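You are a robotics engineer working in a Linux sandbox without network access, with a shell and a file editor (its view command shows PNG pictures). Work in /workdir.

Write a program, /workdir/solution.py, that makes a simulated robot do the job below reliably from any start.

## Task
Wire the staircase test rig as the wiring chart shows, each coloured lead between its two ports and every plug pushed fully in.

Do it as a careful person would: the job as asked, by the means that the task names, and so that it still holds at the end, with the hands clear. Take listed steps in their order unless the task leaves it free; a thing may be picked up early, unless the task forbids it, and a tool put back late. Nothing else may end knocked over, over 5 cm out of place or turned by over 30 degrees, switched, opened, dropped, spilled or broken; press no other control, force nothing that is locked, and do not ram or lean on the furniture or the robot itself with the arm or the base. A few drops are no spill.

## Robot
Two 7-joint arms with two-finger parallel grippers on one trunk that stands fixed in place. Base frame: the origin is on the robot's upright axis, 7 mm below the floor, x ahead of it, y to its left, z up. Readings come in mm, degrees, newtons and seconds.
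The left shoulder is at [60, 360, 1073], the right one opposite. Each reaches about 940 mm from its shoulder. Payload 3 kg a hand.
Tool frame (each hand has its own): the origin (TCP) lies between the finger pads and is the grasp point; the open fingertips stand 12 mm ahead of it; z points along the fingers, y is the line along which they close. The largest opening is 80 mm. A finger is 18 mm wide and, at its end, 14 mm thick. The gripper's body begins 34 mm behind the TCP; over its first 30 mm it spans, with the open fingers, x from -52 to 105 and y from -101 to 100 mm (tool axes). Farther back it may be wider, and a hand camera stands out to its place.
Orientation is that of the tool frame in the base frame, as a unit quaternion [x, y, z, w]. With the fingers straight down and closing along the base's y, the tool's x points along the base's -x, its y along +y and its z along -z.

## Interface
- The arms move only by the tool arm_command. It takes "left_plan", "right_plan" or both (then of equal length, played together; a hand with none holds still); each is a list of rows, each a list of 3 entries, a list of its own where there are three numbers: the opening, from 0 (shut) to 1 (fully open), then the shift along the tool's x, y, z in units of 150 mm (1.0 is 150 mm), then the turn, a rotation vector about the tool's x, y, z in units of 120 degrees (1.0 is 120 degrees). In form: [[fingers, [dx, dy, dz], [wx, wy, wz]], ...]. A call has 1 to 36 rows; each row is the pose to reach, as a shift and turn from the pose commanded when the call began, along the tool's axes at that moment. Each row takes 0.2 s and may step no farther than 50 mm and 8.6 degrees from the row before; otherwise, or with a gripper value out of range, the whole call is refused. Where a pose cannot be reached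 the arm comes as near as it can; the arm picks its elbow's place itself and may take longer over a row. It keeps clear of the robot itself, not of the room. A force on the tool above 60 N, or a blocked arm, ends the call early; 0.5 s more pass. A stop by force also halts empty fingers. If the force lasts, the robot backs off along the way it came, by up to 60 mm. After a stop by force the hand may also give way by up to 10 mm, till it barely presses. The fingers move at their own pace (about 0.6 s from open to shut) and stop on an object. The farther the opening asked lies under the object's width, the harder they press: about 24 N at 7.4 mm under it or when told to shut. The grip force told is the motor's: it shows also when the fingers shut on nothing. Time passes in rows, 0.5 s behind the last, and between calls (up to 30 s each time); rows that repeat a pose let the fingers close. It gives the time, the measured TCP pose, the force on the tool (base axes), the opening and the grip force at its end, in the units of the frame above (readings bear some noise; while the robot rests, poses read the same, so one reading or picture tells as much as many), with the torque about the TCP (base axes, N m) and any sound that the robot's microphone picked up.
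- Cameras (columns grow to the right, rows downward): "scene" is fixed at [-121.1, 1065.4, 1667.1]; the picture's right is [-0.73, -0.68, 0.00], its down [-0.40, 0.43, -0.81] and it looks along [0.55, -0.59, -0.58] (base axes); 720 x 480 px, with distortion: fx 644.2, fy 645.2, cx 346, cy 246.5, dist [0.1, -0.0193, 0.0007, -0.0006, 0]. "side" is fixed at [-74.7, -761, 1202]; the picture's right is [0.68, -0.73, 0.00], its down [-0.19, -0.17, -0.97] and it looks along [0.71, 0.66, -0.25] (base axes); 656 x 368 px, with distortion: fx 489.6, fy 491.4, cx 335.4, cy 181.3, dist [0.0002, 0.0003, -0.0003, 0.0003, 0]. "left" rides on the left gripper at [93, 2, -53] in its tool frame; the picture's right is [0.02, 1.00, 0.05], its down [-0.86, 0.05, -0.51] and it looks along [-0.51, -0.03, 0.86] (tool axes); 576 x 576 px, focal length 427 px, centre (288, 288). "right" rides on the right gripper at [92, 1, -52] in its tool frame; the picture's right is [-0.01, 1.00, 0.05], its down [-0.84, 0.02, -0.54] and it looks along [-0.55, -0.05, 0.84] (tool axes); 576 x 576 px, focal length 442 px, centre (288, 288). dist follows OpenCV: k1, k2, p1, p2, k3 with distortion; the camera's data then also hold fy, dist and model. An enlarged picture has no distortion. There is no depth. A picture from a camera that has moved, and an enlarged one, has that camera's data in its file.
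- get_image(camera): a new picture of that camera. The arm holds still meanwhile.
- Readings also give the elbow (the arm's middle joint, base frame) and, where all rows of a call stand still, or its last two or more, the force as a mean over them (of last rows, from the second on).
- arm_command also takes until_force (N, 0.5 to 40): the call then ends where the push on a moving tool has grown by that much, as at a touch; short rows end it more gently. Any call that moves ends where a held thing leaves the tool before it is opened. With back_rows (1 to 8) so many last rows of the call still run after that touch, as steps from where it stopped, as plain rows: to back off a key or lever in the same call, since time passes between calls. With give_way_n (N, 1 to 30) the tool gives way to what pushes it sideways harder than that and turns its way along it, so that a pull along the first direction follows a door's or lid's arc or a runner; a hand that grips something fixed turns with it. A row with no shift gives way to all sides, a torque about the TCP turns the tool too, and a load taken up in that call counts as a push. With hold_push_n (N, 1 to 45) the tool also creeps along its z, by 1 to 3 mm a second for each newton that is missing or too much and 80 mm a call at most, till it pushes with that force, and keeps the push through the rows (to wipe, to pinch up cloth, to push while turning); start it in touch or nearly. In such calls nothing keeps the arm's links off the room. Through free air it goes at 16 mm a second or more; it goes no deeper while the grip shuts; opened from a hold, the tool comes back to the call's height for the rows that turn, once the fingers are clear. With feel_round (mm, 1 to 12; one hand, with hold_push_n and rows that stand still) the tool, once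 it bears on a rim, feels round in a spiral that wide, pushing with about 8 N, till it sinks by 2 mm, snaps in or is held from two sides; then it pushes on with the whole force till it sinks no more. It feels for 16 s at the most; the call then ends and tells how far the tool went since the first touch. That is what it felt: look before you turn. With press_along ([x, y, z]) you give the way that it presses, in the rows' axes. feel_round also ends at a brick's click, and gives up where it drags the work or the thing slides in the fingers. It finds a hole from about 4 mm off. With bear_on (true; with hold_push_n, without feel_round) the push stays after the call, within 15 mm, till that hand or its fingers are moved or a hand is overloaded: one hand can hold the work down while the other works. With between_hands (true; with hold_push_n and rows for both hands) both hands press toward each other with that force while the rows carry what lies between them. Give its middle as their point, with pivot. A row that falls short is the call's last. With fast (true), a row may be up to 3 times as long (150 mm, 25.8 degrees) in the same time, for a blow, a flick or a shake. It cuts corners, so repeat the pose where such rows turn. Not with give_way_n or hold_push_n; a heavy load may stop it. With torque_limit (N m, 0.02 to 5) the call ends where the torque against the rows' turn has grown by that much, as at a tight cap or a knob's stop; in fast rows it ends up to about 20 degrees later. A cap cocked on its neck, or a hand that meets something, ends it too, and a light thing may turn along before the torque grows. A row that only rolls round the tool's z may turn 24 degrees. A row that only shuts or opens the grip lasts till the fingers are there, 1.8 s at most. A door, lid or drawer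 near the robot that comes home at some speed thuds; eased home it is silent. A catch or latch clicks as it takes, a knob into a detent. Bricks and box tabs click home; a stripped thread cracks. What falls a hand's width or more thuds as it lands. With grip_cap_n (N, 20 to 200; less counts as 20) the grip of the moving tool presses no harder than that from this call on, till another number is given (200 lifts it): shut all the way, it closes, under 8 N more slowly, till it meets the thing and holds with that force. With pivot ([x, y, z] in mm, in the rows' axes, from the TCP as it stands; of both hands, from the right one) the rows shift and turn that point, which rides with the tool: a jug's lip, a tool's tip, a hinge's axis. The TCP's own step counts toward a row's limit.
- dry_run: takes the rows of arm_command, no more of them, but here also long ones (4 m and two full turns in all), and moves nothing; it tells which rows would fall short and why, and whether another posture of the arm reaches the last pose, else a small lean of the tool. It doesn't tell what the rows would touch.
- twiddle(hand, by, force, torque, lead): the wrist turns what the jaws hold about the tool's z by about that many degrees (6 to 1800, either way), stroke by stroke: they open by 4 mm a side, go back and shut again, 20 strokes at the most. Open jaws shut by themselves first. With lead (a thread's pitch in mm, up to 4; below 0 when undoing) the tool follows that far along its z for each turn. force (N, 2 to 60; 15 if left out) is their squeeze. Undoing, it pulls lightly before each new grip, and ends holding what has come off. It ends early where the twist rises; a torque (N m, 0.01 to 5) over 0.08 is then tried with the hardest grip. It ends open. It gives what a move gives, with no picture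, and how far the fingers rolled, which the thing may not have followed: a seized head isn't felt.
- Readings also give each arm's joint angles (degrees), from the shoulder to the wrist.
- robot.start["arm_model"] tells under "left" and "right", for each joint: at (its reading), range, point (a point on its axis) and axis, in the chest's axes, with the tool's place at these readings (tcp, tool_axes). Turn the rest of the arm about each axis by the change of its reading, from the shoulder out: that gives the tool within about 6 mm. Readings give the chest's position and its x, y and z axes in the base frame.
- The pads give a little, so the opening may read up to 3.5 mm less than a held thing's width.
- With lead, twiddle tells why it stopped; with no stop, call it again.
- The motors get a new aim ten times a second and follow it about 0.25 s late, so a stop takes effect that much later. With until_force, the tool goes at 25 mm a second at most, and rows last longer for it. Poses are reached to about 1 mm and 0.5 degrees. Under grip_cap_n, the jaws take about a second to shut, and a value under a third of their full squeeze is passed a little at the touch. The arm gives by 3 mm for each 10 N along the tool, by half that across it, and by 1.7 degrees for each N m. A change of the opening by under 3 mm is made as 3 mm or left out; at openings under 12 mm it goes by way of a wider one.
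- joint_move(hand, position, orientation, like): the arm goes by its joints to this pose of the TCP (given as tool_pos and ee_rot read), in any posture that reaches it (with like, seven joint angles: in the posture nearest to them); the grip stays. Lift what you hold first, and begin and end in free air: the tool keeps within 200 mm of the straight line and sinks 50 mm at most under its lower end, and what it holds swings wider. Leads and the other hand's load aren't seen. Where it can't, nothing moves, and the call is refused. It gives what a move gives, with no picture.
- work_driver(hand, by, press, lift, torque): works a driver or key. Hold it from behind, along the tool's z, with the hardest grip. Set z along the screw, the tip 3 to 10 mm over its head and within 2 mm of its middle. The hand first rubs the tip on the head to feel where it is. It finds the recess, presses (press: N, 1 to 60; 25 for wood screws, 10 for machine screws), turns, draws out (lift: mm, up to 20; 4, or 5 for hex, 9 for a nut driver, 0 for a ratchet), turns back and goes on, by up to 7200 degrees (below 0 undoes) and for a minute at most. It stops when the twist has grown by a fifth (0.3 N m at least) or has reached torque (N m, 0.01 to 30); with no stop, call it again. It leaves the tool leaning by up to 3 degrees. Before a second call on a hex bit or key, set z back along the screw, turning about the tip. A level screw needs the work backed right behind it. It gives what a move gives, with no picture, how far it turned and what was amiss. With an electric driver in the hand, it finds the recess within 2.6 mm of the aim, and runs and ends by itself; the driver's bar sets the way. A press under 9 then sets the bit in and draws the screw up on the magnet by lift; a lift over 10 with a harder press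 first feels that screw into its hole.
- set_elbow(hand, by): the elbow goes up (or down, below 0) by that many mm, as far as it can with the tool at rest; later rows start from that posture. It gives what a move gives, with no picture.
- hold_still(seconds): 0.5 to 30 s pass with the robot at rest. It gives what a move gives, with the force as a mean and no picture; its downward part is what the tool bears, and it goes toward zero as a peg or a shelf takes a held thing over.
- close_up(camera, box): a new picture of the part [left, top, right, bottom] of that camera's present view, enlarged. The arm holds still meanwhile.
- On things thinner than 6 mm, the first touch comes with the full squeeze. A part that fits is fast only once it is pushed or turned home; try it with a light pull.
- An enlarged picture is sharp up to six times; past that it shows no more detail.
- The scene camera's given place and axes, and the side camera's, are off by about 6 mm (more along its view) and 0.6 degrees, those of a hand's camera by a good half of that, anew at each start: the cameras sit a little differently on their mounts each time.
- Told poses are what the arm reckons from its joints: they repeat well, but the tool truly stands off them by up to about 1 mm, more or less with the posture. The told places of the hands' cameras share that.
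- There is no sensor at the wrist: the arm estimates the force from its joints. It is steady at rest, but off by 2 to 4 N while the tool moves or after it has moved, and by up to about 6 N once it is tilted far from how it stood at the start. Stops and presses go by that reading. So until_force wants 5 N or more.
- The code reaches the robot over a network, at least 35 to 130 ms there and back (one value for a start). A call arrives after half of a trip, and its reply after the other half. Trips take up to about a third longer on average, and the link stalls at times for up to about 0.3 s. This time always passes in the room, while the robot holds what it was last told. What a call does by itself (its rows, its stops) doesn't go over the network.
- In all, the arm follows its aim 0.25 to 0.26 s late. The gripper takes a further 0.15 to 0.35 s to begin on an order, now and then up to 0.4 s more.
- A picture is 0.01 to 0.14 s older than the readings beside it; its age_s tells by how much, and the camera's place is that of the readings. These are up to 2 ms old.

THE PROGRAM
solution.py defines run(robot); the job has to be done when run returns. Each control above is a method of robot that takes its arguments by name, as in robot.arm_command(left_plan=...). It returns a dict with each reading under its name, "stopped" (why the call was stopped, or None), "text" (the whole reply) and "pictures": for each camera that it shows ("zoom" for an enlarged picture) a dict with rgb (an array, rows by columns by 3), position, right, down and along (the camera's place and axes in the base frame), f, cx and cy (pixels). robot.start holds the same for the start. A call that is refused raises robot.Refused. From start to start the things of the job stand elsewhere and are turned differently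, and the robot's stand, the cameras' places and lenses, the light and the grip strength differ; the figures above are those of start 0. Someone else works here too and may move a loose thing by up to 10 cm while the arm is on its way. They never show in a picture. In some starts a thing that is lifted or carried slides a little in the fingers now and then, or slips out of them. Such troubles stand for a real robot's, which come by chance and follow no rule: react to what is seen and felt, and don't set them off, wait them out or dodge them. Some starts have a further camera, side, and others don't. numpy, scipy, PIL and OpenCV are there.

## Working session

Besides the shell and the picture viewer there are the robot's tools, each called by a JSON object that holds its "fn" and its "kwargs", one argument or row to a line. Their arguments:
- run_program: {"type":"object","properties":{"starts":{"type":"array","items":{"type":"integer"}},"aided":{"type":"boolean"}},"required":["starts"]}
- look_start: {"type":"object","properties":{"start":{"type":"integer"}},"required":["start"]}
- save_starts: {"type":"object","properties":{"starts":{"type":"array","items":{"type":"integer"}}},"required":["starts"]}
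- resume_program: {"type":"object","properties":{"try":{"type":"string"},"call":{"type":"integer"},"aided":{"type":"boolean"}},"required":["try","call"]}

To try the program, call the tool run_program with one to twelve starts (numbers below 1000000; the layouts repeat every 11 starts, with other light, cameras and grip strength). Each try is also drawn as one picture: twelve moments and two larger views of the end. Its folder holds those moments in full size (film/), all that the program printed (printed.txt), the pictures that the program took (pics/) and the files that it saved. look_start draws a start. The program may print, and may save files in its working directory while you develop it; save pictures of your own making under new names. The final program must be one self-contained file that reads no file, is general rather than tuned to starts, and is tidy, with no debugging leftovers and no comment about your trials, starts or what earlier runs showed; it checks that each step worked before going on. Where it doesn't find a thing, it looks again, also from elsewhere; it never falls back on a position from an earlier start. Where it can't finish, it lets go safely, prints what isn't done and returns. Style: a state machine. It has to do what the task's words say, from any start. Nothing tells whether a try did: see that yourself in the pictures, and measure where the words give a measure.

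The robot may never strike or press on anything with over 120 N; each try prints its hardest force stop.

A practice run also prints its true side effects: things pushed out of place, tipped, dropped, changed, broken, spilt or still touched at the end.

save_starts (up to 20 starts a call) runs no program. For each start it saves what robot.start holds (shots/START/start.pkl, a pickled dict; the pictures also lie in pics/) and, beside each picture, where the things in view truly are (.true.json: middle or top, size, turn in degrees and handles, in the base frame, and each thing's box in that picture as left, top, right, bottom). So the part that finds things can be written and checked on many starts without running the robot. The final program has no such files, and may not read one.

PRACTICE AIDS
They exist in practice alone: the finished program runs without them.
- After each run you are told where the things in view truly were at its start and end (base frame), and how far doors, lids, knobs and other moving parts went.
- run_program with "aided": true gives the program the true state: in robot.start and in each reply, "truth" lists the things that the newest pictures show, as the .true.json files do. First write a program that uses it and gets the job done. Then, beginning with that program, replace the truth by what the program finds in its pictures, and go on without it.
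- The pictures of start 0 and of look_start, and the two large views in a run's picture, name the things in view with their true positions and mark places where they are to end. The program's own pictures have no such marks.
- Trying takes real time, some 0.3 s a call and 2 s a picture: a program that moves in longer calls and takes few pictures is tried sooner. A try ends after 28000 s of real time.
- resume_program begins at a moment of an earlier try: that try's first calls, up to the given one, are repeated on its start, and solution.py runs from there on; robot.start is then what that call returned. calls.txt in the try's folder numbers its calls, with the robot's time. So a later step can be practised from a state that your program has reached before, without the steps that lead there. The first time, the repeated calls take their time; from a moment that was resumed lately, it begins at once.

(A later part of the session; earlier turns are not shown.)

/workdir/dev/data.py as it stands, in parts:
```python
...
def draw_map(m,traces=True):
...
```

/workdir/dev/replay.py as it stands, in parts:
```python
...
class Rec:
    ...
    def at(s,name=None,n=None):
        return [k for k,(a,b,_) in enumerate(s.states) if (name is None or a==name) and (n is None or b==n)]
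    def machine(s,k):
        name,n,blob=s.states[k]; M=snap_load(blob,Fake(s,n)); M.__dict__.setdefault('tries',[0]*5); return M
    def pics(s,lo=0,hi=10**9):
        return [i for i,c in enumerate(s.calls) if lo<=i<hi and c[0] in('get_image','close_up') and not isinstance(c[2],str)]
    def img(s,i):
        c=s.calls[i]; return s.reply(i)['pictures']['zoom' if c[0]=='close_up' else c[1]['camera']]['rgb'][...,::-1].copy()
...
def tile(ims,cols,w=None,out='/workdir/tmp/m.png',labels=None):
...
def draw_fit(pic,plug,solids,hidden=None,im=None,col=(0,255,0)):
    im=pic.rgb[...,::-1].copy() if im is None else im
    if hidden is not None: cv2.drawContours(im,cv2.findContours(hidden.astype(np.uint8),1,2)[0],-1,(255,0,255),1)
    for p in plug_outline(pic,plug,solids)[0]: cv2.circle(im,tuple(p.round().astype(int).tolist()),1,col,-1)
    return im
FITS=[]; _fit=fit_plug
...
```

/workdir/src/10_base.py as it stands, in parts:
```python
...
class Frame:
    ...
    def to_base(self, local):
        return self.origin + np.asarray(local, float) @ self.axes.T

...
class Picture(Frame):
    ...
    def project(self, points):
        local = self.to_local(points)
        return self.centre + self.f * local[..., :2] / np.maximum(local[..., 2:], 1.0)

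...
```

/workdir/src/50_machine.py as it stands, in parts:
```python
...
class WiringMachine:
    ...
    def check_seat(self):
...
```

```bash
cd /workdir && cat src/20_rig.py src/25_chart.py; cat dev/build.sh dev/tail.py dev/replay.py dev/log.py dev/maps.py dev/pics.py; ls runs tmp; ls shots | head -30
```

```text
class Rig(Frame):
    """The test rig's port face."""

    def __init__(self, origin, yaw, scale):
        super().__init__(origin, Frame.pointing(origin, yaw).axes)
        self.yaw, self.scale = yaw, scale
        self.inward, self.leftward = self.axes[:, 0], self.axes[:, 1]
        self.ports = self.origin + np.outer(PORT_Y * scale, self.leftward)
        self.bench = self.origin[2] - PORT_HEIGHT * scale
        self.depth, self.half_length = RIG_DEPTH * scale, RIG_HALF_LENGTH * scale

    def spot(self, x, y, height=0.0):
        """A point by its place in the rig's frame and its height over the bench."""
        return self.to_base([x, y, self.bench + height - self.origin[2]])

    def solid(self, margin):
        ends = (-self.half_length - margin, self.half_length + margin)
        case = box((-margin, self.depth + margin), ends, (0, RIG_HEIGHT * self.scale + margin))
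        controls = box((20, self.depth - 20), (-self.half_length + 30, self.half_length - 40), [ROCKER_HEIGHT])
        return np.array([self.spot(*corner) for corner in np.vstack([case, controls])])

    def distance(self, points):
        """How far points lie outside the rig's outline, seen from above; below 0 inside."""
        local = self.to_local(points)
        x, y = np.abs(local[..., 0] - self.depth / 2) - self.depth / 2, np.abs(local[..., 1]) - self.half_length
        return np.hypot(np.maximum(x, 0), np.maximum(y, 0)) + np.minimum(np.maximum(x, y), 0)

    def seat(self, port):
        """The frame of a plug that is fully in that port."""
        return Frame(self.ports[port], self.axes)


def peak_offset(before, at, after):
    return 0.5 * (before - after) / min(before - 2 * at + after, -1e-9)


def find_discs(picture, rig, middle, half_size, per_mm, least, upper_part=False):
    """Pixels of the dark port discs that show on a patch of the rig's face, the best first."""
    across, down = (np.arange(-half, half, 1 / per_mm) for half in half_size)
    grid = middle + across[None, :, None] * rig.leftward - down[:, None, None] * UP
    grey = picture.grey()
    face = picture.resample(grey, grid, float(np.median(grey)))
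    reach = int(1.4 * DISC_RADIUS * per_mm)
    radius = np.hypot(*np.mgrid[-reach:reach + 1, -reach:reach + 1]) / (per_mm * rig.scale)
    pattern = (radius > DISC_RADIUS) + 0.7 * ((radius > RING_RADII[0]) & (radius < RING_RADII[1]))
    pattern = cv2.GaussianBlur(pattern.astype(np.float32), (0, 0), 0.4 * per_mm)
    if upper_part:
        pattern = pattern[:reach + int(1.5 * per_mm)]
    match = cv2.matchTemplate(face, pattern, cv2.TM_CCOEFF_NORMED)
    depth = cv2.matchTemplate(face, pattern, cv2.TM_CCOEFF) / (pattern.var() * pattern.size)
    match[depth < 10] = 0
    peaks = (match == ndimage.maximum_filter(match, 2 * reach)) & (match > least)
    found = []
    for row, col in sorted(np.argwhere(peaks[1:-1, 1:-1]) + 1, key=lambda at: -match[tuple(at)])[:40]:
        y = across[col + reach] + peak_offset(*match[row, col - 1:col + 2]) / per_mm
        z = down[row + reach] + peak_offset(*match[row - 1:row + 2, col]) / per_mm
        found.append(picture.project(middle + y * rig.leftward - z * UP))
    return np.reshape(found, (-1, 2))


def find_rig(picture, target):
    """The rig, roughly, from the spacing of its ports in a picture aimed at `target`; or None."""
    facing = Rig(target, yaw_of(target - picture.origin), 1.0)
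    spots = picture.on_plane(find_discs(picture, facing, target, (330, 130), 1.5, 0.6), target)
    best, best_score = None, 6.0
    for a, b in itertools.permutations(spots, 2):
        length, yaw = np.linalg.norm(a - b), yaw_of(a - b) - 90.0
        if length < 180 or abs(wrap(yaw)) > 50:
            continue
        for i, j in itertools.combinations(range(len(PORT_Y)), 2):
            scale = length / (PORT_Y[i] - PORT_Y[j])
            if 0.8 < scale < 1.25:
                ports = a + np.outer(PORT_Y - PORT_Y[i], (a - b) * scale / length)
                miss = np.linalg.norm(ports[:, None] - spots, axis=2).min(axis=1)
                score = np.clip(1 - (miss / 4.0) ** 2, 0, 1).sum()
                if score > best_score:
                    best, best_score = Rig((ports[0] + ports[-1]) / 2, wrap(yaw), scale), score
    return best


def sight_ports(picture, rig):
    """The ports that show in a picture: their numbers and pixels."""
    pixels = find_discs(picture, rig, rig.origin, (240, 40), 3.0, 0.8)
    if not len(pixels):
        return np.zeros(0, int), pixels
    offsets = picture.on_plane(pixels, rig.origin, rig.inward)[:, None] - rig.ports
    numbers = np.linalg.norm(offsets, axis=2).argmin(axis=1)
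    offsets = offsets[np.arange(len(pixels)), numbers]
    rim = picture.f * 1.5 * DISC_RADIUS / picture.to_local(rig.ports[numbers])[:, 2:]
    good = np.linalg.norm(offsets - np.median(offsets, axis=0), axis=1) < 9
    good &= np.all((pixels > rim) & (pixels < picture.rgb.shape[0] - rim), axis=1)
    return numbers[good], pixels[good]


def adjust(rig, sightings):
    """Fits the rig and the camera's seat on its mount to all sightings. Also gives the error left (mm)."""
    def errors(values):
        ports = Rig(values[:3], *values[3:5]).ports
        parts = []
        for data, numbers, pixels in sightings:
            picture = Picture(data, values[5:])
            mm_per_pixel = picture.to_local(ports[numbers])[:, 2:] / picture.f
            parts.append(((picture.project(ports[numbers]) - pixels) * mm_per_pixel).ravel())
        return np.concatenate(parts)

    def weighted(values):
        return np.r_[errors(values) / 0.5, (values[4] - 1) / 0.03, values[5:8] / 4.0, values[8:] / 0.4]

    fit = optimize.least_squares(weighted, np.r_[rig.origin, rig.yaw, rig.scale, np.zeros(6)],
                                 loss="soft_l1", f_scale=2.0, x_scale="jac").x
    return Rig(fit[:3], *fit[3:5]), fit[5:], float(np.sqrt(np.mean(errors(fit) ** 2)))


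CHART_INKS = np.array([[0.63, 0.4, 0.28], [0.25, 0.25, 0.27], [1.1, 0.95, 0.22], [1.0, 0.25, 0.22], [0.25, 0.45, 1.0]])


def read_wiring(picture, rig):
    """Each colour's two ports, from the chart's row of ten coloured dots; or None."""
    ratio = cv2.GaussianBlur(picture.rgb.astype(np.float32), (0, 0), 0.8) / (cv2.medianBlur(picture.rgb, 31) + 1.0)
    ink = np.clip(1 - ratio.min(axis=2), 0, 1).astype(np.float32)
    roundish = cv2.GaussianBlur(cv2.erode(ink, disc_kernel(1)), (0, 0), 2.0)
    rows, cols = np.nonzero((roundish == ndimage.maximum_filter(roundish, 11)) & (roundish > 0.25))
    dots = np.column_stack([cols, rows])
    unlike = np.linalg.norm(ratio[rows, cols, None] - CHART_INKS, axis=2)
    rightward = picture.project(rig.ports[-1]) - picture.project(rig.ports[0])

    even = (PORT_Y[0] - PORT_Y) / np.ptp(PORT_Y)
    slants = np.linspace(-0.3, 0.4, 15)[:, None]
    spacings = even * (1 + slants) / (1 + slants * even)
    best, least = None, 0.012
    for first, last in itertools.permutations(dots, 2):
        span = last - first
        length = np.linalg.norm(span)
        if length < 150 or span @ rightward < 0.85 * length * np.linalg.norm(rightward):
            continue
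        in_line = np.flatnonzero(np.abs((dots - first) @ [span[1], -span[0]]) < 3.0 * length)
        if len(in_line) < len(PORT_Y):
            continue
        gaps = np.abs(spacings[..., None] - (dots[in_line] - first) @ span / length ** 2)
        misses = gaps.min(axis=2).max(axis=1)
        row = unlike[in_line[gaps[misses.argmin()].argmin(axis=1)]]
        wiring = {colour: np.flatnonzero(row.argmin(axis=1) == colour).tolist() for colour in range(len(COLOURS))}
        if misses.min() < least and row.min(axis=1).max() < 0.35 and all(len(two) == 2 for two in wiring.values()):
            best, least = wiring, misses.min()
    return best


#!/bin/bash
# usage: build.sh [final] | build.sh "python options"
cd /workdir
if [ "$1" = final ]; then cat src/*.py > solution.py; else (cat src/*.py; sed "s/^#OPTIONS/$1/" dev/tail.py) > solution.py; fi
python3 -m pyflakes solution.py 2>/dev/null; python3 -c "import ast;ast.parse(open('solution.py').read())"; wc -l solution.py


import pickle, io, zlib, time, traceback, base64

def snap_dump(M):
    class P(pickle.Pickler):
        def persistent_id(s, o):
            if isinstance(o, type) and globals().get(o.__name__) is o and o.__module__ == Frame.__module__: return ('cls', o.__name__)
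            if o is M.robot: return ('robot',)
            if isinstance(o, np.ndarray) and o.size > 200000 and not (M.map is not None and o is M.map.cells): return ('big', o.shape)
    f = io.BytesIO(); P(f).dump(M.__dict__); return zlib.compress(f.getvalue())

def snap_load(blob, robot):
    class U(pickle.Unpickler):
        def persistent_load(s, p):
            return globals()[p[1]] if p[0] == 'cls' else robot if p[0] == 'robot' else np.zeros(p[1], np.uint8)
    M = Traced.__new__(Traced); M.__dict__.update(U(io.BytesIO(zlib.decompress(blob))).load())
    if M.map is not None:
        old = dict(M.map.__dict__); M.map.__init__(old['rig']); M.map.cells, M.map.plugs = old['cells'], old['plugs']; M.map.tops = M.map.heights(M.seated)
    return M

class Recorder:
    def __init__(s, robot):
        s.robot, s.start, s.Refused, s.n = robot, robot.start, robot.Refused, 0
        s.f = open('record.pkl', 'wb')
    def put(s, *item):
        pickle.dump(item, s.f); s.f.flush()
    def __getattr__(s, name):
        def call(**kw):
            s.n += 1
            try: rep = getattr(s.robot, name)(**kw)
            except s.Refused as e:
                s.put('call', name, kw, str(e)); raise
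            r = dict(rep); r['pictures'] = {k: dict(v, rgb=cv2.imencode('.png', v['rgb'])[1]) for k, v in (rep.get('pictures') or {}).items()}
            s.put('call', name, kw, r)
            return rep
        return call

class Traced(WiringMachine):
    def go(M, state):
        while state:
            name = state.__name__; R = M.arm.readings
            if hasattr(M.robot, 'put'): M.robot.put('state', name, M.robot.n, snap_dump(M))
            info = ''
            if name in ('approach',): info = f"{COLOURS[M.job.colour]} {'plug' if M.job.plug else 'cord'} {M.job.arm.name} {M.rig.to_local(M.job.pose.origin)[:2].round()} {M.job.pose.angles[:2].round()} op {M.job.opening:.0f}" + (f" -> {M.rig.to_local(M.job.route[-1].origin)[:2].round()}" if M.job.route else '')
            if name in ('insert',): info = f"port {M.port} tilt {M.hold.tilt:.1f} place {M.hold.place.round(1)}"
            if name in ('push',): info = f"depth {M.depth():.1f} off {(M.rig.axes.T @ (M.arm.pose.origin - M.at_port(0).origin))[1:].round(1)}"
            print(f"[{M.robot.n} {R['clock']:.0f}s] {name} {info}")
            try: state = state()
            except (Trouble, M.robot.Refused) as trouble:
                print(f"  TROUBLE {name}: {trouble} | {R.get('stopped')}")
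                state = M.after_trouble(state)
            if M.troubles > DEV_TROUBLES or R['clock'] > DEV_CLOCK: print('DEV STOP'); break
    def gap_at(M, *a):
        gap = WiringMachine.gap_at(M, *a); print('   gap', a[1], gap if gap is None else round(gap, 2)); return gap

DEV_TROUBLES, DEV_CLOCK, RESUME = 8, 2500, None
#OPTIONS

def run(robot):
    robot = Recorder(robot); t = time.time()
    try:
        if RESUME:
            M = snap_load(base64.b64decode(RESUME[2]), robot); robot.n = RESUME[1]; M.arm.readings.update({k: v for k, v in robot.start.items() if k != 'pictures'}); M.go(getattr(M, RESUME[0]))
        else:
            M = Traced(robot); M.go(M.locate_rig)
    except Exception:
        traceback.print_exc(file=__import__('sys').stdout)
    print('real', round(time.time() - t)); print(' ' * 3000)
exec(open('/workdir/dev/data.py').read())
exec(open('/workdir/dev/tail.py').read())
np.set_printoptions(precision=2,suppress=True,linewidth=200)
class Done(Exception): pass
class Rec:
    def __init__(s,run):
        s.run=run; s.calls=[]; s.states=[]
        with open(f'/workdir/runs/{run}/record.pkl','rb') as f:
            while True:
                try: it=pickle.load(f)
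                except Exception: break
                (s.calls if it[0]=='call' else s.states).append(it[1:])
    def reply(s,i):
        r=s.calls[i][2]
        if isinstance(r,str): return r
        r=dict(r); r['pictures']={k:dict(v,rgb=cv2.imdecode(v['rgb'],1)) for k,v in r['pictures'].items()}; return r
    def at(s,name=None,n=None):
        return [k for k,(a,b,_) in enumerate(s.states) if (name is None or a==name) and (n is None or b==n)]
    def machine(s,k):
        name,n,blob=s.states[k]; M=snap_load(blob,Fake(s,n)); M.__dict__.setdefault('tries',[0]*5); return M
    def pics(s,lo=0,hi=10**9):
        return [i for i,c in enumerate(s.calls) if lo<=i<hi and c[0] in('get_image','close_up') and not isinstance(c[2],str)]
    def img(s,i):
        c=s.calls[i]; return s.reply(i)['pictures']['zoom' if c[0]=='close_up' else c[1]['camera']]['rgb'][...,::-1].copy()
class Fake:
    class Refused(Exception): pass
    def __init__(s,rec,n): s.rec,s.n=rec,n
    def __getattr__(s,name):
        if name.startswith('__') or name=='put': raise AttributeError
        def call(**kw):
            k=s.n
            if name in('get_image','close_up'):
                while k<len(s.rec.calls) and s.rec.calls[k][0] not in('get_image','close_up'): k+=1
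            elif k<len(s.rec.calls) and s.rec.calls[k][0]!=name and name=='arm_command': return s.rec.reply(k-1)
            if k>=len(s.rec.calls) or s.rec.calls[k][0]!=name: raise Done(name)
            s.n=k+1; r=s.rec.reply(k)
            if isinstance(r,str): raise s.Refused(r)
            return r
        return call
def tile(ims,cols,w=None,out='/workdir/tmp/m.png',labels=None):
    L=[]
    for k,im in enumerate(ims):
        if w: im=cv2.resize(im,(w,int(w*im.shape[0]/im.shape[1])),interpolation=cv2.INTER_AREA)
        im=np.ascontiguousarray(im)
        if labels: cv2.putText(im,str(labels[k]),(3,12),0,0.42,(0,255,255),1)
        L.append(im)
    h=max(i.shape[0] for i in L); W=max(i.shape[1] for i in L)
    L=[np.pad(i,((0,h-i.shape[0]),(0,W-i.shape[1]),(0,0))) for i in L]
    while len(L)%cols: L.append(L[0]*0)
    cv2.imwrite(out,np.vstack([np.hstack(L[i:i+cols]) for i in range(0,len(L),cols)]))
def draw_fit(pic,plug,solids,hidden=None,im=None,col=(0,255,0)):
    im=pic.rgb[...,::-1].copy() if im is None else im
    if hidden is not None: cv2.drawContours(im,cv2.findContours(hidden.astype(np.uint8),1,2)[0],-1,(255,0,255),1)
    for p in plug_outline(pic,plug,solids)[0]: cv2.circle(im,tuple(p.round().astype(int).tolist()),1,col,-1)
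    return im
FITS=[]; _fit=fit_plug
def fit_plug(picture,likeness,hidden,plug,scale,*a,**k):
    r=_fit(picture,likeness,hidden,plug,scale,*a,**k); FITS.append((picture,likeness,hidden,plug,plug_solids(scale,0),r)); del FITS[:-12]; return r
import sys,re
for d in sys.argv[1:]:
    out=[]
    for l in open(f'/workdir/runs/{d}/printed.txt'):
        l=re.sub(r' +',' ',l.strip()).replace('[ ','[').replace('. ',' ').replace('.]',']')
        m=re.match(r'\[(\d+) (\d+)s\] (\w+) ?(.*)',l)
        if not l: continue
        if not m:
            out.append(' '+(l.replace('gap ','g') if l.startswith('gap') else re.sub(r'stopped in row (\d+) \(\w+ hand\): ',r'r\1 ',l).replace('the force on the tool changed by as much as was asked','force').split('; the commanded')[0][:150])); continue
        n,t,name,info=m.groups()
        if name=='approach': out.append(f"\n{n} "+info.replace(' left',' L').replace(' right',' R').replace(' 18]',']').replace('op ','o'))
        elif name=='insert': out.append(' t'+info.split()[3].split('.')[0])
        elif name in('aim','set_down','finish','inspect'): out.append(f' {name}@{n}')
        elif name not in('choose','check_seat','grip','survey','carry','calibrate','locate_rig','read_chart','drag','recover','report','push'): out.append(f' {name}@{n} {info}')
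    print('==',d,''.join(out))
exec(open('/workdir/dev/replay.py').read())
# usage: maps.py cols run:lo:hi ... : the map and the plan at each approach
ims=[];lab=[]
for a in sys.argv[2:]:
    run,lo,hi,*name=a.split(':'); R=Rec(run)
    for k in R.at(name[0] if name else 'approach'):
        if not int(lo)<=R.states[k][1]<int(hi): continue
        M=R.machine(k); im=draw_map(M.map); j=M.job
        if not name: draw_job(im,M.map,j); c=int(np.clip(M.map.index(j.pose.origin)[1],240,1400)); im=im[20:420,c-240:c+240]
        ims.append(im); lab.append(f'{run[4:]} {R.states[k][1]}')
tile(ims,int(sys.argv[1]),1920//int(sys.argv[1]) if int(sys.argv[1])>1 else 1200,labels=lab)
exec(open('/workdir/dev/replay.py').read())
# usage: pics.py cols width run:lo:hi ...
ims=[];lab=[]
for a in sys.argv[3:]:
    run,lo,hi=a.split(':'); R=Rec(run)
    for i in R.pics(int(lo),int(hi)): ims.append(R.img(i)); lab.append(f'{run} {i}')
tile(ims,int(sys.argv[1]),int(sys.argv[2]),labels=lab)
runs:
002_start2
003_start0
004_start0
005_start0
006_start0
007_start1
007_start2
007_start4
007_start9
008_start1
009_start0
009_start1
009_start2
009_start4
010_start11
010_start13
010_start14
010_start16
010_start17
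010_start19

tmp:
col.py
m.png
m1.png
scenes0.png
scenes1.png
scenes2.png
t1.py
t2.py
t3.py
t4.py
t5.py
t6.py
t7.py
t8.py
t9.py
tr.py
0
1
10
11
12
13
14
15
16
17
18
19
2
3
4
5
6
7
8
9
```

View /workdir/start0/pics/000_scene.png

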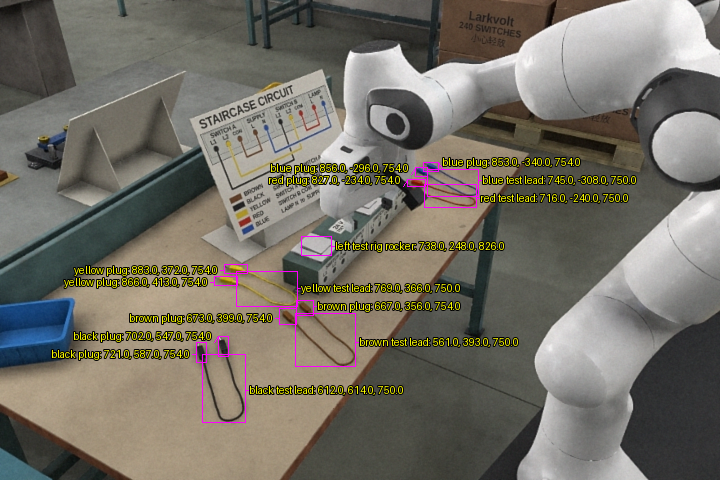

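```bash
cd /workdir && cat dev/data.py tmp/t3.py tmp/t4.py tmp/t6.py tmp/t9.py; python3 dev/log.py 010_start11 010_start13 010_start14 010_start16 010_start17 010_start19
```

```text
import pickle,glob,json,sys,os
sys.path.insert(0,'/workdir')
exec(''.join(open(f).read() for f in sorted(glob.glob('/workdir/src/*.py'))))
def survey(run,name,hand=None):
    o=pickle.load(open(f'{run}/out.pkl','rb')); hand=hand or ('right' if name.startswith('right') else 'left')
    d=dict(o[name],rgb=cv2.imread(f'{run}/{name}.png')[...,::-1].copy())
    return Picture(d,o[hand]['mount']),Rig(*o[hand]['rig']),o
PAL=np.array([[30,80,150],[0,0,0],[0,220,240],[0,0,255],[255,80,0],[225,225,225],[150,110,150],[110,110,110]],np.uint8)
def draw_map(m,traces=True):
    im=PAL[m.cells].copy()
    P=lambda X: np.column_stack(m.index(np.atleast_2d(X))[::-1]).astype(np.int32)
    for c,pl in m.plugs.items():
        for p in pl:
            a,b=P(p.to_base([[-15,0,0],[25,0,0]])); cv2.arrowedLine(im,tuple(a.tolist()),tuple(b.tolist()),(0,160,0),1)
            if traces:
                for q in P(m.trace(c,p,160)): im[q[1],q[0]]=(0,255,0)
    return im
class FakeArm:
    def __init__(s,state,h):
        s.pose=Frame(state[h+'_tool_pos'],Rotation.from_quat(state[h+'_ee_rot']).as_matrix()); s.opening=state[h+'_opening']
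    fingers=Arm.fingers

def draw_job(im,m,j):
    P=lambda X: np.column_stack(m.index(np.atleast_2d(X))[::-1]).astype(np.int32)
    cv2.polylines(im,[cv2.convexHull(P(j.pose.to_base(HAND)))],True,(200,0,200),1)
    for s in (1,-1): cv2.polylines(im,[cv2.convexHull(P(j.pose.to_base(box((-9,9),(s*j.opening/2,s*(j.opening/2+14)),[12]))))],True,(200,0,200),1)
    if j.route: cv2.arrowedLine(im,tuple(P(j.pose.origin)[0].tolist()),tuple(P(j.route[-1].origin)[0].tolist()),(200,0,200),1)
exec(open('dev/data.py').read())
import time
np.set_printoptions(precision=1,suppress=True,linewidth=200)
class FR: pass
ims=[]
for s in (1,2,4,9):
  run=f'runs/007_start{s}'
  r=FR(); r.start=pickle.load(open(f'shots/{s}/start.pkl','rb')); r.Refused=KeyError
  M=WiringMachine(r); M.wiring={0: [2, 3], 1: [0, 5], 2: [1, 6], 3: [7, 8], 4: [4, 9]}
  for h,n in (('right','over'),('left','over')):
    p,rig,o=survey(run,f'{h}_{n}'); st=o[f'{h}_{n}']['state']; M.arms[h].rig=rig
    if M.map is None: M.rig=rig; M.map=BenchMap(rig); M.planner=Planner(M.map,list(M.arms.values()))
    t=time.time(); M.map.update(p,FakeArm(st,h).fingers(3),[]); print('update',time.time()-t)
  im=draw_map(M.map)
  for c in range(5):
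    t=time.time(); print(s,COLOURS[c],len(M.map.plugs[c]),M.turn_of(c),M.map.lies_under(c),[(j.arm.name,j.opening) for j in M.plug_jobs(c)],[M.planner.takeable(p) for p in M.map.plugs[c]])
    a,b=M.map.plugs[c]; tr=M.map.trace(c,a,400); print('   length',4*np.linalg.norm(tr-b.to_base([-41*rig.scale,0,0]),axis=1).argmin()/rig.scale)
    if not M.lies_well(c):
        j=M.planner.drag(c,None); print('   drag',time.time()-t,j and (rig.to_local(j.pose.origin),j.pose.angles,j.opening,rig.to_local(j.route[-1].origin),j.route[-1].angles))
        if j: draw_job(im,M.map,j)
  ims.append(im)
cv2.imwrite('tmp/m.png',cv2.resize(np.vstack(ims),None,fx=.7,fy=.7,interpolation=cv2.INTER_AREA))
exec(open('/workdir/dev/replay.py').read())
ims=[];lab=[]
for run in sys.argv[1:]:
    run,*ns=run.split(':'); R=Rec(run)
    for k in sorted(R.at('aim')+R.at('check_seat')):
        if ns and str(R.states[k][1]) not in ns: continue
        M=R.machine(k); name=R.states[k][0]
        try: getattr(M,name)()
        except (Done,Trouble): pass
        p,l,h,p0,sol,(pl,sh,ln)=FITS[-1]; c=np.clip(p.project(p0.to_base([-15,0,0])).astype(int),140,436)
        im=np.vstack([draw_fit(p,pl,sol,h)[c[1]-60:c[1]+60,c[0]-140:c[0]+140],cv2.cvtColor((l*255).astype(np.uint8),8)[c[1]-50:c[1]+50,c[0]-140:c[0]+140]])
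        ims.append(im); lab.append(f'{run[4:]} {R.states[k][1]} {sh:.2f} {ln:.0f} t{M.hold.tilt:.0f}')
tile(ims,6,None,labels=lab)
exec(open('/workdir/dev/replay.py').read())
ims=[]
_lc=label_colours
def label_colours(ratio):
    global RATIO; RATIO=ratio
    l=_lc(ratio); ims.append(PAL[l]); return l
for a in sys.argv[1:]:
    run,n=a.split(':'); R=Rec(run); k=R.at('approach',int(n))[0]; M=R.machine(k); j=M.job
    ims.append(R.img(R.pics(int(n))[0]))
    print(M.approach().__name__)
    im=draw_map(M.map); draw_job(im,M.map,j); c=int(np.clip(M.map.index(j.pose.origin)[1],288,1640-288)); ims.append(im[:576,c-288:c+288])
    print(RATIO[200,282],RATIO[130,282])
tile(ims,3,480)
exec(open('/workdir/dev/replay.py').read())
for a in sys.argv[1:]:
    run,lo,hi=a.split(':'); R=Rec(run); M=R.machine(max(k for k,s in enumerate(R.states) if s[1]<=max(int(lo),35)))
    for i in range(int(lo),min(int(hi),len(R.calls))):
        n,kw,r=R.calls[i]
        if n not in('arm_command','joint_move','set_elbow'): continue
        h='left' if 'left_plan' in kw or kw.get('hand')=='left' else 'right'
        if isinstance(r,str): print(i,r[:200]); continue
        A=M.arms[h]; A.readings.update(r); extra=r['text'].split('chest axes')[-1].split('\n',1)[-1][:160] if not r['stopped'] else r['stopped'][8:70]
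        print(i,h[0],(M.rig.to_local(A.pose.origin)+[0,0,29]).round().astype(int).tolist(),A.pose.angles.round().astype(int).tolist(),'F',A.force.round().astype(int).tolist(),A.opening,np.round(r[h+'_joint angles']).astype(int).tolist(),extra if not extra.startswith(': [[') else '')
== 010_start11 
39 black plug L [75 460] [-25] o26 aim@49 t18 g0 0.0
65 black plug L [-3 403] [47] o26 aim@75 t14 g5 -0.0
91 brown cord L [-127 374] [-4 10] o20 -> [-165 490]
107 brown plug L [-86 360] [-31] o22 aim@116 t18 g2 -0.0
132 brown plug L [-69 337] [65] o26 aim@141 t17 g3 -0.6
157 blue plug R [34 -399] [-3] o26 aim@167 t18 g9 -0.0
183 blue plug R [-22 -400] [-25] o26 aim@193 t11 g4 0.4
212 red cord R [-131 -340] [8 10] o20 -> [-135 -525]
228 red plug R [-91 -383] [67] o26 aim@237 t17 g8 0.4
253 red plug R [-52 -375] [-35] o26 aim@262 t17 g7 0.2 TROUBLE choose: no loose plug is in view and within reach | None TROUBLE choose: no loose plug is in view and within reach | None TROUBLE choose: no loose plug is in view and within reach | None TROUBLE choose: no loose plug is in view and within reach | None TROUBLE choose: no loose plug is in view and within reach | None TROUBLE choose: no loose plug is in view and within reach | None DEV STOP real 842
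== 010_start13 
39 black plug L [15 465] [-27] o26 aim@48 t18 g0 3.0 g0 3.0 g0 3.0 TROUBLE survey: the left hand did not get where it was sent | None TROUBLE survey: the left hand did not get where it was sent | None TROUBLE survey: the left hand did not get where it was sent | None TROUBLE survey: the left hand did not get where it was sent | None TROUBLE survey: the left hand did not get where it was sent | None TROUBLE survey: the left hand did not get where it was sent | None DEV STOP real 175
== 010_start14 
39 black plug L [-21 457] [-33] o26 aim@48 t20 g0 0.2
64 black plug L [-10 453] [49] o26 aim@74 t18 g5 0.4
89 brown cord L [-40 256] [-1 25] o30 -> [-165 350]
104 brown cord L [-94 302] [-7 10] o20 -> [-165 245]
120 brown plug L [-115 266] [21] o26 aim@129 t20 g2 0.8
145 brown cord L [-109 270] [43 10] o20 -> [-135 280]
161 brown cord L [-111 269] [59 10] o20 -> [-135 280]
177 brown plug R [-104 296] [49] o26 aim@187 t19 g3 1.0
203 yellow cord L [35 363] [1 10] o20 -> [-165 420]
220 yellow plug L [-25 395] [25] o26 TROUBLE grip: the hand met something, or lost what it held | r7 force
231 yellow plug L [-25 395] [25] o26 TROUBLE grip: the hand met something, or lost what it held | r7 force
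242 yellow plug L [-44 424] [31] o26 aim@251 t18 g1 -0.0
267 yellow cord L [-74 302] [55 10] o20 -> [-105 280]
283 yellow cord L [-93 290] [69 10] o20 -> [-135 280]
299 yellow cord L [-115 279] [-101 10] o20 -> [-135 245]
315 yellow plug R [-141 293] [113] o26 aim@326 t17 g6 0.8
342 red cord R [-96 -349] [14 10] o20 -> [-165 -560]
358 blue cord R [30 -360] [30 10] o20 -> [-105 -490]
374 red cord R [-153 -484] [13 10] o30 -> [-45 -385]
390 red plug R [-29 -313] [63] o26 aim@399 t17 g8 0.8
415 red cord R [-136 -375] [-49 10] o20 -> [-165 -280]
431 red cord R [-169 -280] [-51 10] o20 -> [-165 -210]
447 red cord R [-155 -241] [-60 10] o20 -> [-105 -420]
463 red cord R [-96 -412] [66 10] o46 -> [-165 -210]
479 blue plug R [18 -380] [-81] o26 aim@488 t18 g9 0.6
504 blue plug R [-58 -372] [-69] o26 aim@514 t18 g4 1.2 g4 1.2 g4 1.2 TROUBLE choose: no loose plug is in view and within reach | None
571 red plug R [-147 -261] [-47] o26 TROUBLE choose: no loose plug is in view and within reach | None
602 red plug R [-147 -260] [-47] o26 TROUBLE choose: no loose plug is in view and within reach | None TROUBLE choose: no loose plug is in view and within reach | None DEV STOP real 1453
== 010_start16 
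39 brown cord L [-12 290] [-30 25] o30 -> [-165 350] TROUBLE survey: the left hand did not get where it was sent | None TROUBLE survey: the left hand did not get where it was sent | None TROUBLE survey: the left hand did not get where it was sent | None TROUBLE survey: the left hand did not get where it was sent | None TROUBLE survey: the left hand did not get where it was sent | None TROUBLE survey: the left hand did not get where it was sent | None DEV STOP real 104
== 010_start17 
39 black plug L [-8 482] [-5] o26 aim@49 t18 g0 0.4
65 black plug L [-30 450] [55] o26 aim@75 t16 g5 0.8
90 brown cord L [-105 259] [30 10] o20 -> [-165 490]
106 yellow cord L [-8 382] [9 10] o20 -> [-75 525]
122 brown cord L [-157 481] [-47 10] o20 -> [-165 280]
138 brown plug L [-109 362] [51] o19 TROUBLE grip: a finger came down on something | r4 force
150 brown plug L [-108 362] [51] o19 TROUBLE grip: a finger came down on something | r4 force
162 yellow cord L [-56 506] [-49 10] o20 -> [-105 560]
178 yellow plug L [-11 468] [-11] o26 aim@188 t18 g1 0.2
204 yellow plug L [-67 433] [67] o26 aim@214 t17 g6 0.4
229 red cord R [-105 -210] [-31 10] o20 -> [-165 -455]
246 red cord R [-121 -412] [39 10] o20 -> [-165 -455]
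262 red plug R [-93 -356] [31] o26 aim@271 t17 g8 -0.4
287 red plug R [-89 -392] [-63] o26 aim@296 t18 g7 0.2
312 blue cord R [19 -327] [126 10] o30 -> [-105 -350]
328 blue cord R [-44 -361] [-16 10] o20 -> [-105 -350]
344 blue cord R [-90 -354] [-10 10] o20 -> [-135 -315]
360 blue cord R [-158 -306] [-39 10] o30 -> [-165 -70]
376 blue cord R [-179 -3] [-6 10] o22 -> [-165 140]
392 blue plug R [-167 63] [93] o19
398 blue cord R [-167 81] [94 10] o20 -> [-165 245]
400 blue plug L [-167 7] [-91] o19
407 brown cord L [-147 306] [52 10] o20 -> [-165 245]
423 brown plug L [-93 342] [77] o26 aim@432 t18 g2 1.0
448 brown plug R [-140 307] [63] o26 aim@458 t18 g3 0.2
473 blue cord R [-164 16] [95 10] o20 -> [-165 -35]
475 blue cord R [-167 50] [85 10] o20 -> [-165 280]
498 blue plug R [-165 307] [91] o26
505 blue cord L [-167 253] [-96 10] o20 -> [-105 280]
522 blue cord L [-31 336] [32 10] o12 -> [15 420]
538 blue cord L [-7 434] [-107 10] o12 -> [45 525]
554 blue plug L [-47 404] [-135] o26 aim@564 t14 g4 0.6
582 blue cord L [-85 202] [37 25] o30 -> [-135 245]
598 blue plug R [-141 238] [35] o26 TROUBLE grip: the fingers closed to 15.7 mm | None
615 blue plug R [-140 242] [35] o26 TROUBLE grip: the fingers closed to 15.7 mm | None
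631 blue cord L [-171 222] [30 10] o20 -> [-165 210]
648 blue plug R [-142 230] [41] o26 TROUBLE grip: the fingers closed to 14.1 mm | None
665 blue plug R [-140 233] [41] o26 TROUBLE grip: the fingers closed to 14.7 mm | None DEV STOP real 1565
== 010_start19 
39 yellow plug L [75 381] [7] o26 aim@49 t17 g1 0.4
65 yellow plug L [50 391] [39] o26 set_down@73
80 yellow plug L [-124 7] [-93] o26 set_down@88
94 yellow cord R [-107 11] [-60 25] o30 -> [-135 -35]
111 yellow cord R [-93 42] [-45 25] o30 -> [-165 105]
127 brown cord L [0 276] [-111 25] o20 -> [-165 490]
143 black cord L [45 422] [-27 10] o20 -> [-45 560]
145 black cord L [45 420] [-21 10] o20 -> [-75 560]
161 brown cord L [-34 484] [-30 10] o30 -> [-105 420]
167 black plug L [35 452] [-33] o26 aim@176 t18 g0 0.4
192 black cord L [-92 383] [69 10] o20 -> [-165 245]
208 black cord L [-170 284] [-2 10] o38 -> [-165 140]
224 brown plug L [-133 291] [65] o26 aim@233 set_down@236
245 black plug R [-136 244] [45] o22 aim@255 t19 g5 0.4
271 brown cord L [-105 236] [-68 10] o46 -> [-75 315]
274 blue plug R [101 -421] [-17] o26 aim@285 t20 g9 -0.0
301 blue plug R [61 -418] [-39] o26
307 blue plug R [62 -417] [-37] o26 aim@317 t20 g4 0.4
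333 red cord R [67 -383] [40 10] o20 -> [-15 -560]
356 red plug R [52 -418] [49] o22 aim@367 t18 g8 0.6
383 red plug R [37 -397] [-47] o26 aim@393 t18 g7 0.4
409 yellow cord L [-128 122] [67 10] o46 -> [-135 385]
412 yellow cord L [-140 144] [-52 10] o20 -> [-165 245]
428 yellow cord L [-145 219] [-41 10] o30 -> [-135 350]
430 yellow cord L [-129 198] [69 10] o30 -> [-135 105]
432 brown cord L [-104 247] [49 25] o20 -> [-135 280]
448 brown plug L [-150 11] [-81] o26
454 brown plug L [-150 10] [-81] o26
460 brown cord R [-157 42] [73 10] o22 -> [-135 35]
477 yellow plug L [-116 172] [-93] o19
484 yellow cord L [-135 247] [-57 10] o20 -> [-165 280]
500 yellow cord L [-127 237] [-91 10] o20 -> [-105 245] TROUBLE grip: the fingers closed to 0.0 mm | None
515 yellow cord L [-128 219] [-102 10] o20 -> [-135 245] TROUBLE grip: the fingers closed to 0.0 mm | None
530 yellow cord L [-128 251] [-60 10] o22 -> [-135 280]
532 yellow cord L [-120 216] [-99 10] o20 -> [-135 245]
538 brown plug L [-100 280] [11] o26
544 brown plug L [-101 279] [11] o26
550 yellow cord L [-128 250] [-59 10] o22 -> [-105 245]
552 yellow cord R [-120 228] [93 10] o20 -> [-165 210]
559 yellow cord L [-134 244] [-99 10] o20 -> [-105 245]
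562 yellow cord L [-133 249] [-59 10] o22 -> [-135 280]
564 yellow cord L [-122 248] [-85 10] o12 -> [-165 245]
570 brown plug L [-135 10] [-83] o26
572 brown cord L [-174 100] [-25 10] o22 -> [-165 210]
588 yellow cord L [-110 247] [-93 10] o20 -> [-165 245] TROUBLE survey: the left hand did not get where it was sent | r8 the force on the tool passed its limit at 77 N (the readings are from after the stop) TROUBLE recover: the left hand did not get where it was sent | r3 the force on the tool passed its limit at 88 N (the readings are from after the stop TROUBLE recover: the left hand did not get where it was sent | r3 the force on the tool passed its limit at 87 N (the readings are from after the stop
610 brown plug L [-145 122] [-63] o26 aim@619 t18 g2 0.8 TROUBLE choose: no loose plug is in view and within reach | None DEV STOP real 1596
```

```bash
cd /workdir && cat > tmp/first.py <<'E'
exec(open('/workdir/dev/replay.py').read())
ims=[];lab=[]
for run in ['009_start0','009_start1','009_start2','010_start14','009_start4','010_start16','010_start17','010_start19']:
    R=Rec(run); k=R.at('choose')[0]; M=R.machine(k); im=draw_map(M.map)[:, 100:1560]
    ims.append(im); lab.append(run+str(M.rig.origin.round())+str(round(M.rig.yaw)))
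tile(ims,2,960,labels=lab)
E
python3 tmp/first.py
```

```text
(no output)
```

View /workdir/tmp/m.png

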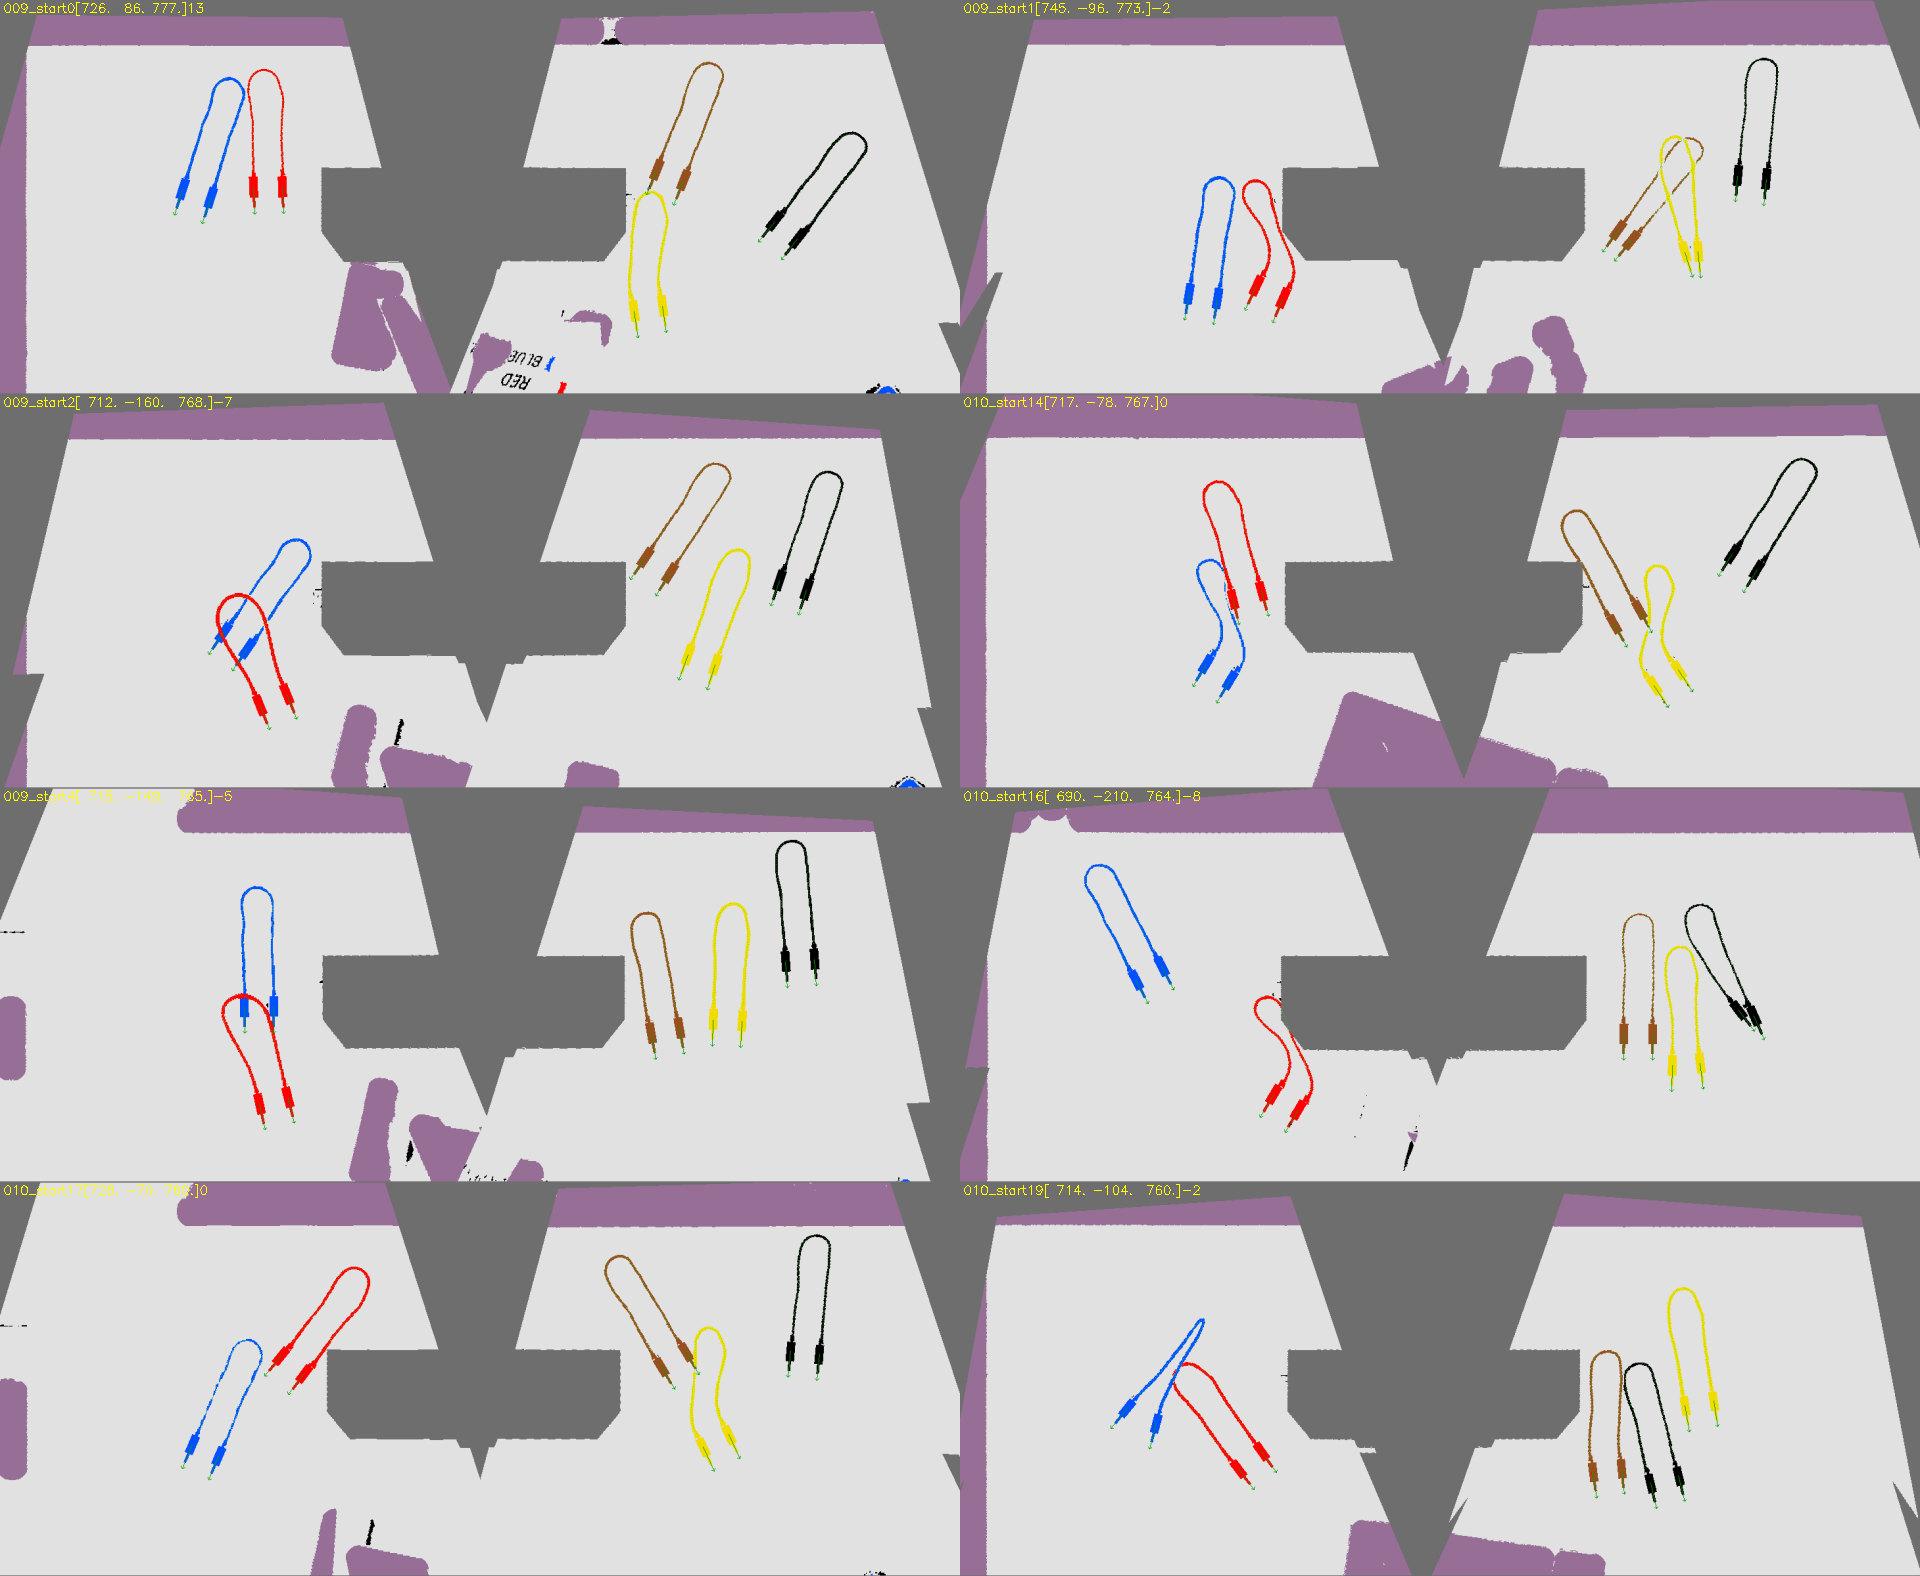

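```bash
cd /workdir && python3 tmp/t9.py 010_start14:220:228 010_start14:234:238 010_start17:138:147 010_start19:592:606 | cut -c1-170; cat > tmp/a1.py <<'E'
exec(open('/workdir/dev/replay.py').read())
ims=[];lab=[]
for run,n in (('010_start14',220),('010_start17',138),('010_start17',598),('010_start19',588),('010_start17',312),('010_start17',328)):
    R=Rec(run); i=R.pics(n)[0]; ims.append(R.img(i)); lab.append(f'{run} {i}')
R=Rec('010_start13'); k=R.at('check_seat')[0]; M=R.machine(k)
try: M.check_seat()
except Exception as e: print(e)
p,l,h,p0,sol,(pl,sh,ln)=FITS[-1]; c=np.clip(p.project(p0.to_base([-15,0,0])).astype(int),140,436)
ims.append(np.vstack([draw_fit(p,pl,sol,h)[c[1]-70:c[1]+70,c[0]-140:c[0]+140],cv2.cvtColor((l*255).astype(np.uint8),8)[c[1]-70:c[1]+70,c[0]-140:c[0]+140]])); lab.append('13')
ims.append(p.rgb[...,::-1].copy()); lab.append('13')
tile(ims,4,440,labels=lab)
E
python3 tmp/a1.py
```

```text
220 l [-25, 397, 130] [25, 18, 0] F [-1, -2, 1] 80.1 [-15, 28, 18, 117, -42, 25, 62] 
223 l [-25, 394, 89] [25, 18, 0] F [-1, -1, 1] 26.0 [-11, 33, 14, 116, -46, 21, 66] 
224 l [-26, 394, 27] [25, 18, 0] F [1, -2, 4] 26.0 [-8, 41, 9, 112, -53, 16, 73] in row 7 (left hand): the force on the tool changed by as much
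225 l [-26, 394, 130] [25, 18, 0] F [1, -2, 0] 26.0 [-14, 28, 18, 118, -42, 24, 62] 
226 l [-269, 545, 312] [0, 0, 0] F [0, 0, 0] 26.0 [-38, -26, 22, 146, 11, 58, -24] 
227 l [-101, 64, 306] [0, -17, 0] F [-1, 0, -1] 80.1 [2, 41, 44, 72, -16, 90, 43] 
234 l [-25, 395, 89] [25, 18, 0] F [0, -1, 0] 26.4 [-15, 34, 17, 116, -49, 22, 68] 
235 l [-25, 394, 28] [25, 18, 0] F [0, -3, 2] 26.4 [-9, 41, 11, 112, -54, 18, 74] in row 7 (left hand): the force on the tool changed by as much
236 l [-25, 394, 130] [25, 18, 0] F [0, 1, 1] 26.4 [-16, 28, 20, 117, -43, 25, 63] 
237 l [-269, 547, 311] [0, 0, 0] F [0, 0, 0] 26.4 [-41, -26, 24, 146, 12, 58, -26] 
138 l [-109, 363, 130] [51, 18, 0] F [-2, 1, 0] 79.7 [34, 21, -25, 130, -18, 22, 79] 
141 l [-108, 361, 88] [51, 18, 0] F [-2, 2, 0] 18.9 [33, 28, -24, 129, -18, 18, 80] 
142 l [-107, 360, 20] [51, 18, 0] F [-1, 0, 1] 18.9 [31, 38, -22, 126, -16, 11, 80] 
143 l [-107, 360, 19] [51, 18, 0] F [-2, -1, 3] 18.9 [31, 38, -22, 126, -16, 10, 80] in row 4 (left hand): the force on the tool changed by as much
144 l [-106, 361, 130] [51, 18, 0] F [-2, 0, 0] 18.9 [34, 22, -25, 130, -17, 22, 78] 
145 l [-278, 540, 320] [0, 0, 0] F [-1, 0, 0] 18.9 [17, -28, -31, 146, -16, 59, -2] 
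146 l [-108, 64, 307] [0, -20, 0] F [-1, 1, 0] 80.0 [37, 37, -11, 69, 16, 94, 26] 
592 l [-111, 247, 21] [-93, 10, 0] F [-1, 0, 0] 19.5 [2, 40, 16, 117, -3, 22, -75] 
593 l [-111, 248, 15] [-93, 10, 0] F [-1, 0, 1] 19.5 [2, 41, 17, 117, -3, 22, -76] in row 6 (left hand): the force on the tool changed by as much
594 l [-111, 248, 15] [-93, 10, 0] F [-1, 0, 1] 19.5 [2, 41, 17, 117, -3, 22, -76] 
595 l [-111, 248, 15] [-93, 10, 0] F [-1, 0, 1] 3.1 [2, 41, 17, 117, -3, 22, -76] 
596 l [-165, 245, 34] [-62, 0, 0] F [0, 1, -3] 3.1 [21, 32, 1, 127, -2, 22, -38] 
597 l [-164, 245, 18] [-62, 0, 0] F [0, 0, 0] 3.1 [21, 34, 1, 126, -2, 20, -37] in row 5 (left hand): the force on the tool changed by as much
598 l [-164, 245, 18] [-62, 0, 0] F [0, 0, 0] 12.1 [21, 34, 1, 126, -2, 20, -37] 
599 l [-165, 245, 130] [-62, 0, 0] F [-2, 2, -1] 12.1 [20, 18, 3, 129, -1, 33, -38] 
600 l [-102, 58, 303] [-2, -20, 0] F [-2, 2, -4] 80.0 [32, 41, 1, 62, 10, 95, 30] 
602 l [-95, 278, 302] [-4, -13, -6] F [5, -12, -22] 78.9 [19, 18, -5, 99, 9, 76, 7] in row 8 (left hand): the force on the tool passed its limit a
603 l [-130, 310, 288] [-4, -10, -8] F [8, -18, -28] 78.2 [18, 10, -5, 113, 11, 67, 2] in row 3 (left hand): the force on the tool passed its limit a
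604 l [-156, 337, 284] [-5, -8, -7] F [-3, 2, 1] 73.2 [17, 4, -6, 121, 10, 63, 0] in row 3 (left hand): the force on the tool passed its limit a
605 l [-286, 558, 319] [0, -1, 0] F [-1, 0, -1] 80.0 [3, -24, -17, 146, -8, 58, -8] stops so far: 3, the hardest at 88 N
   gap 0 3.0
```

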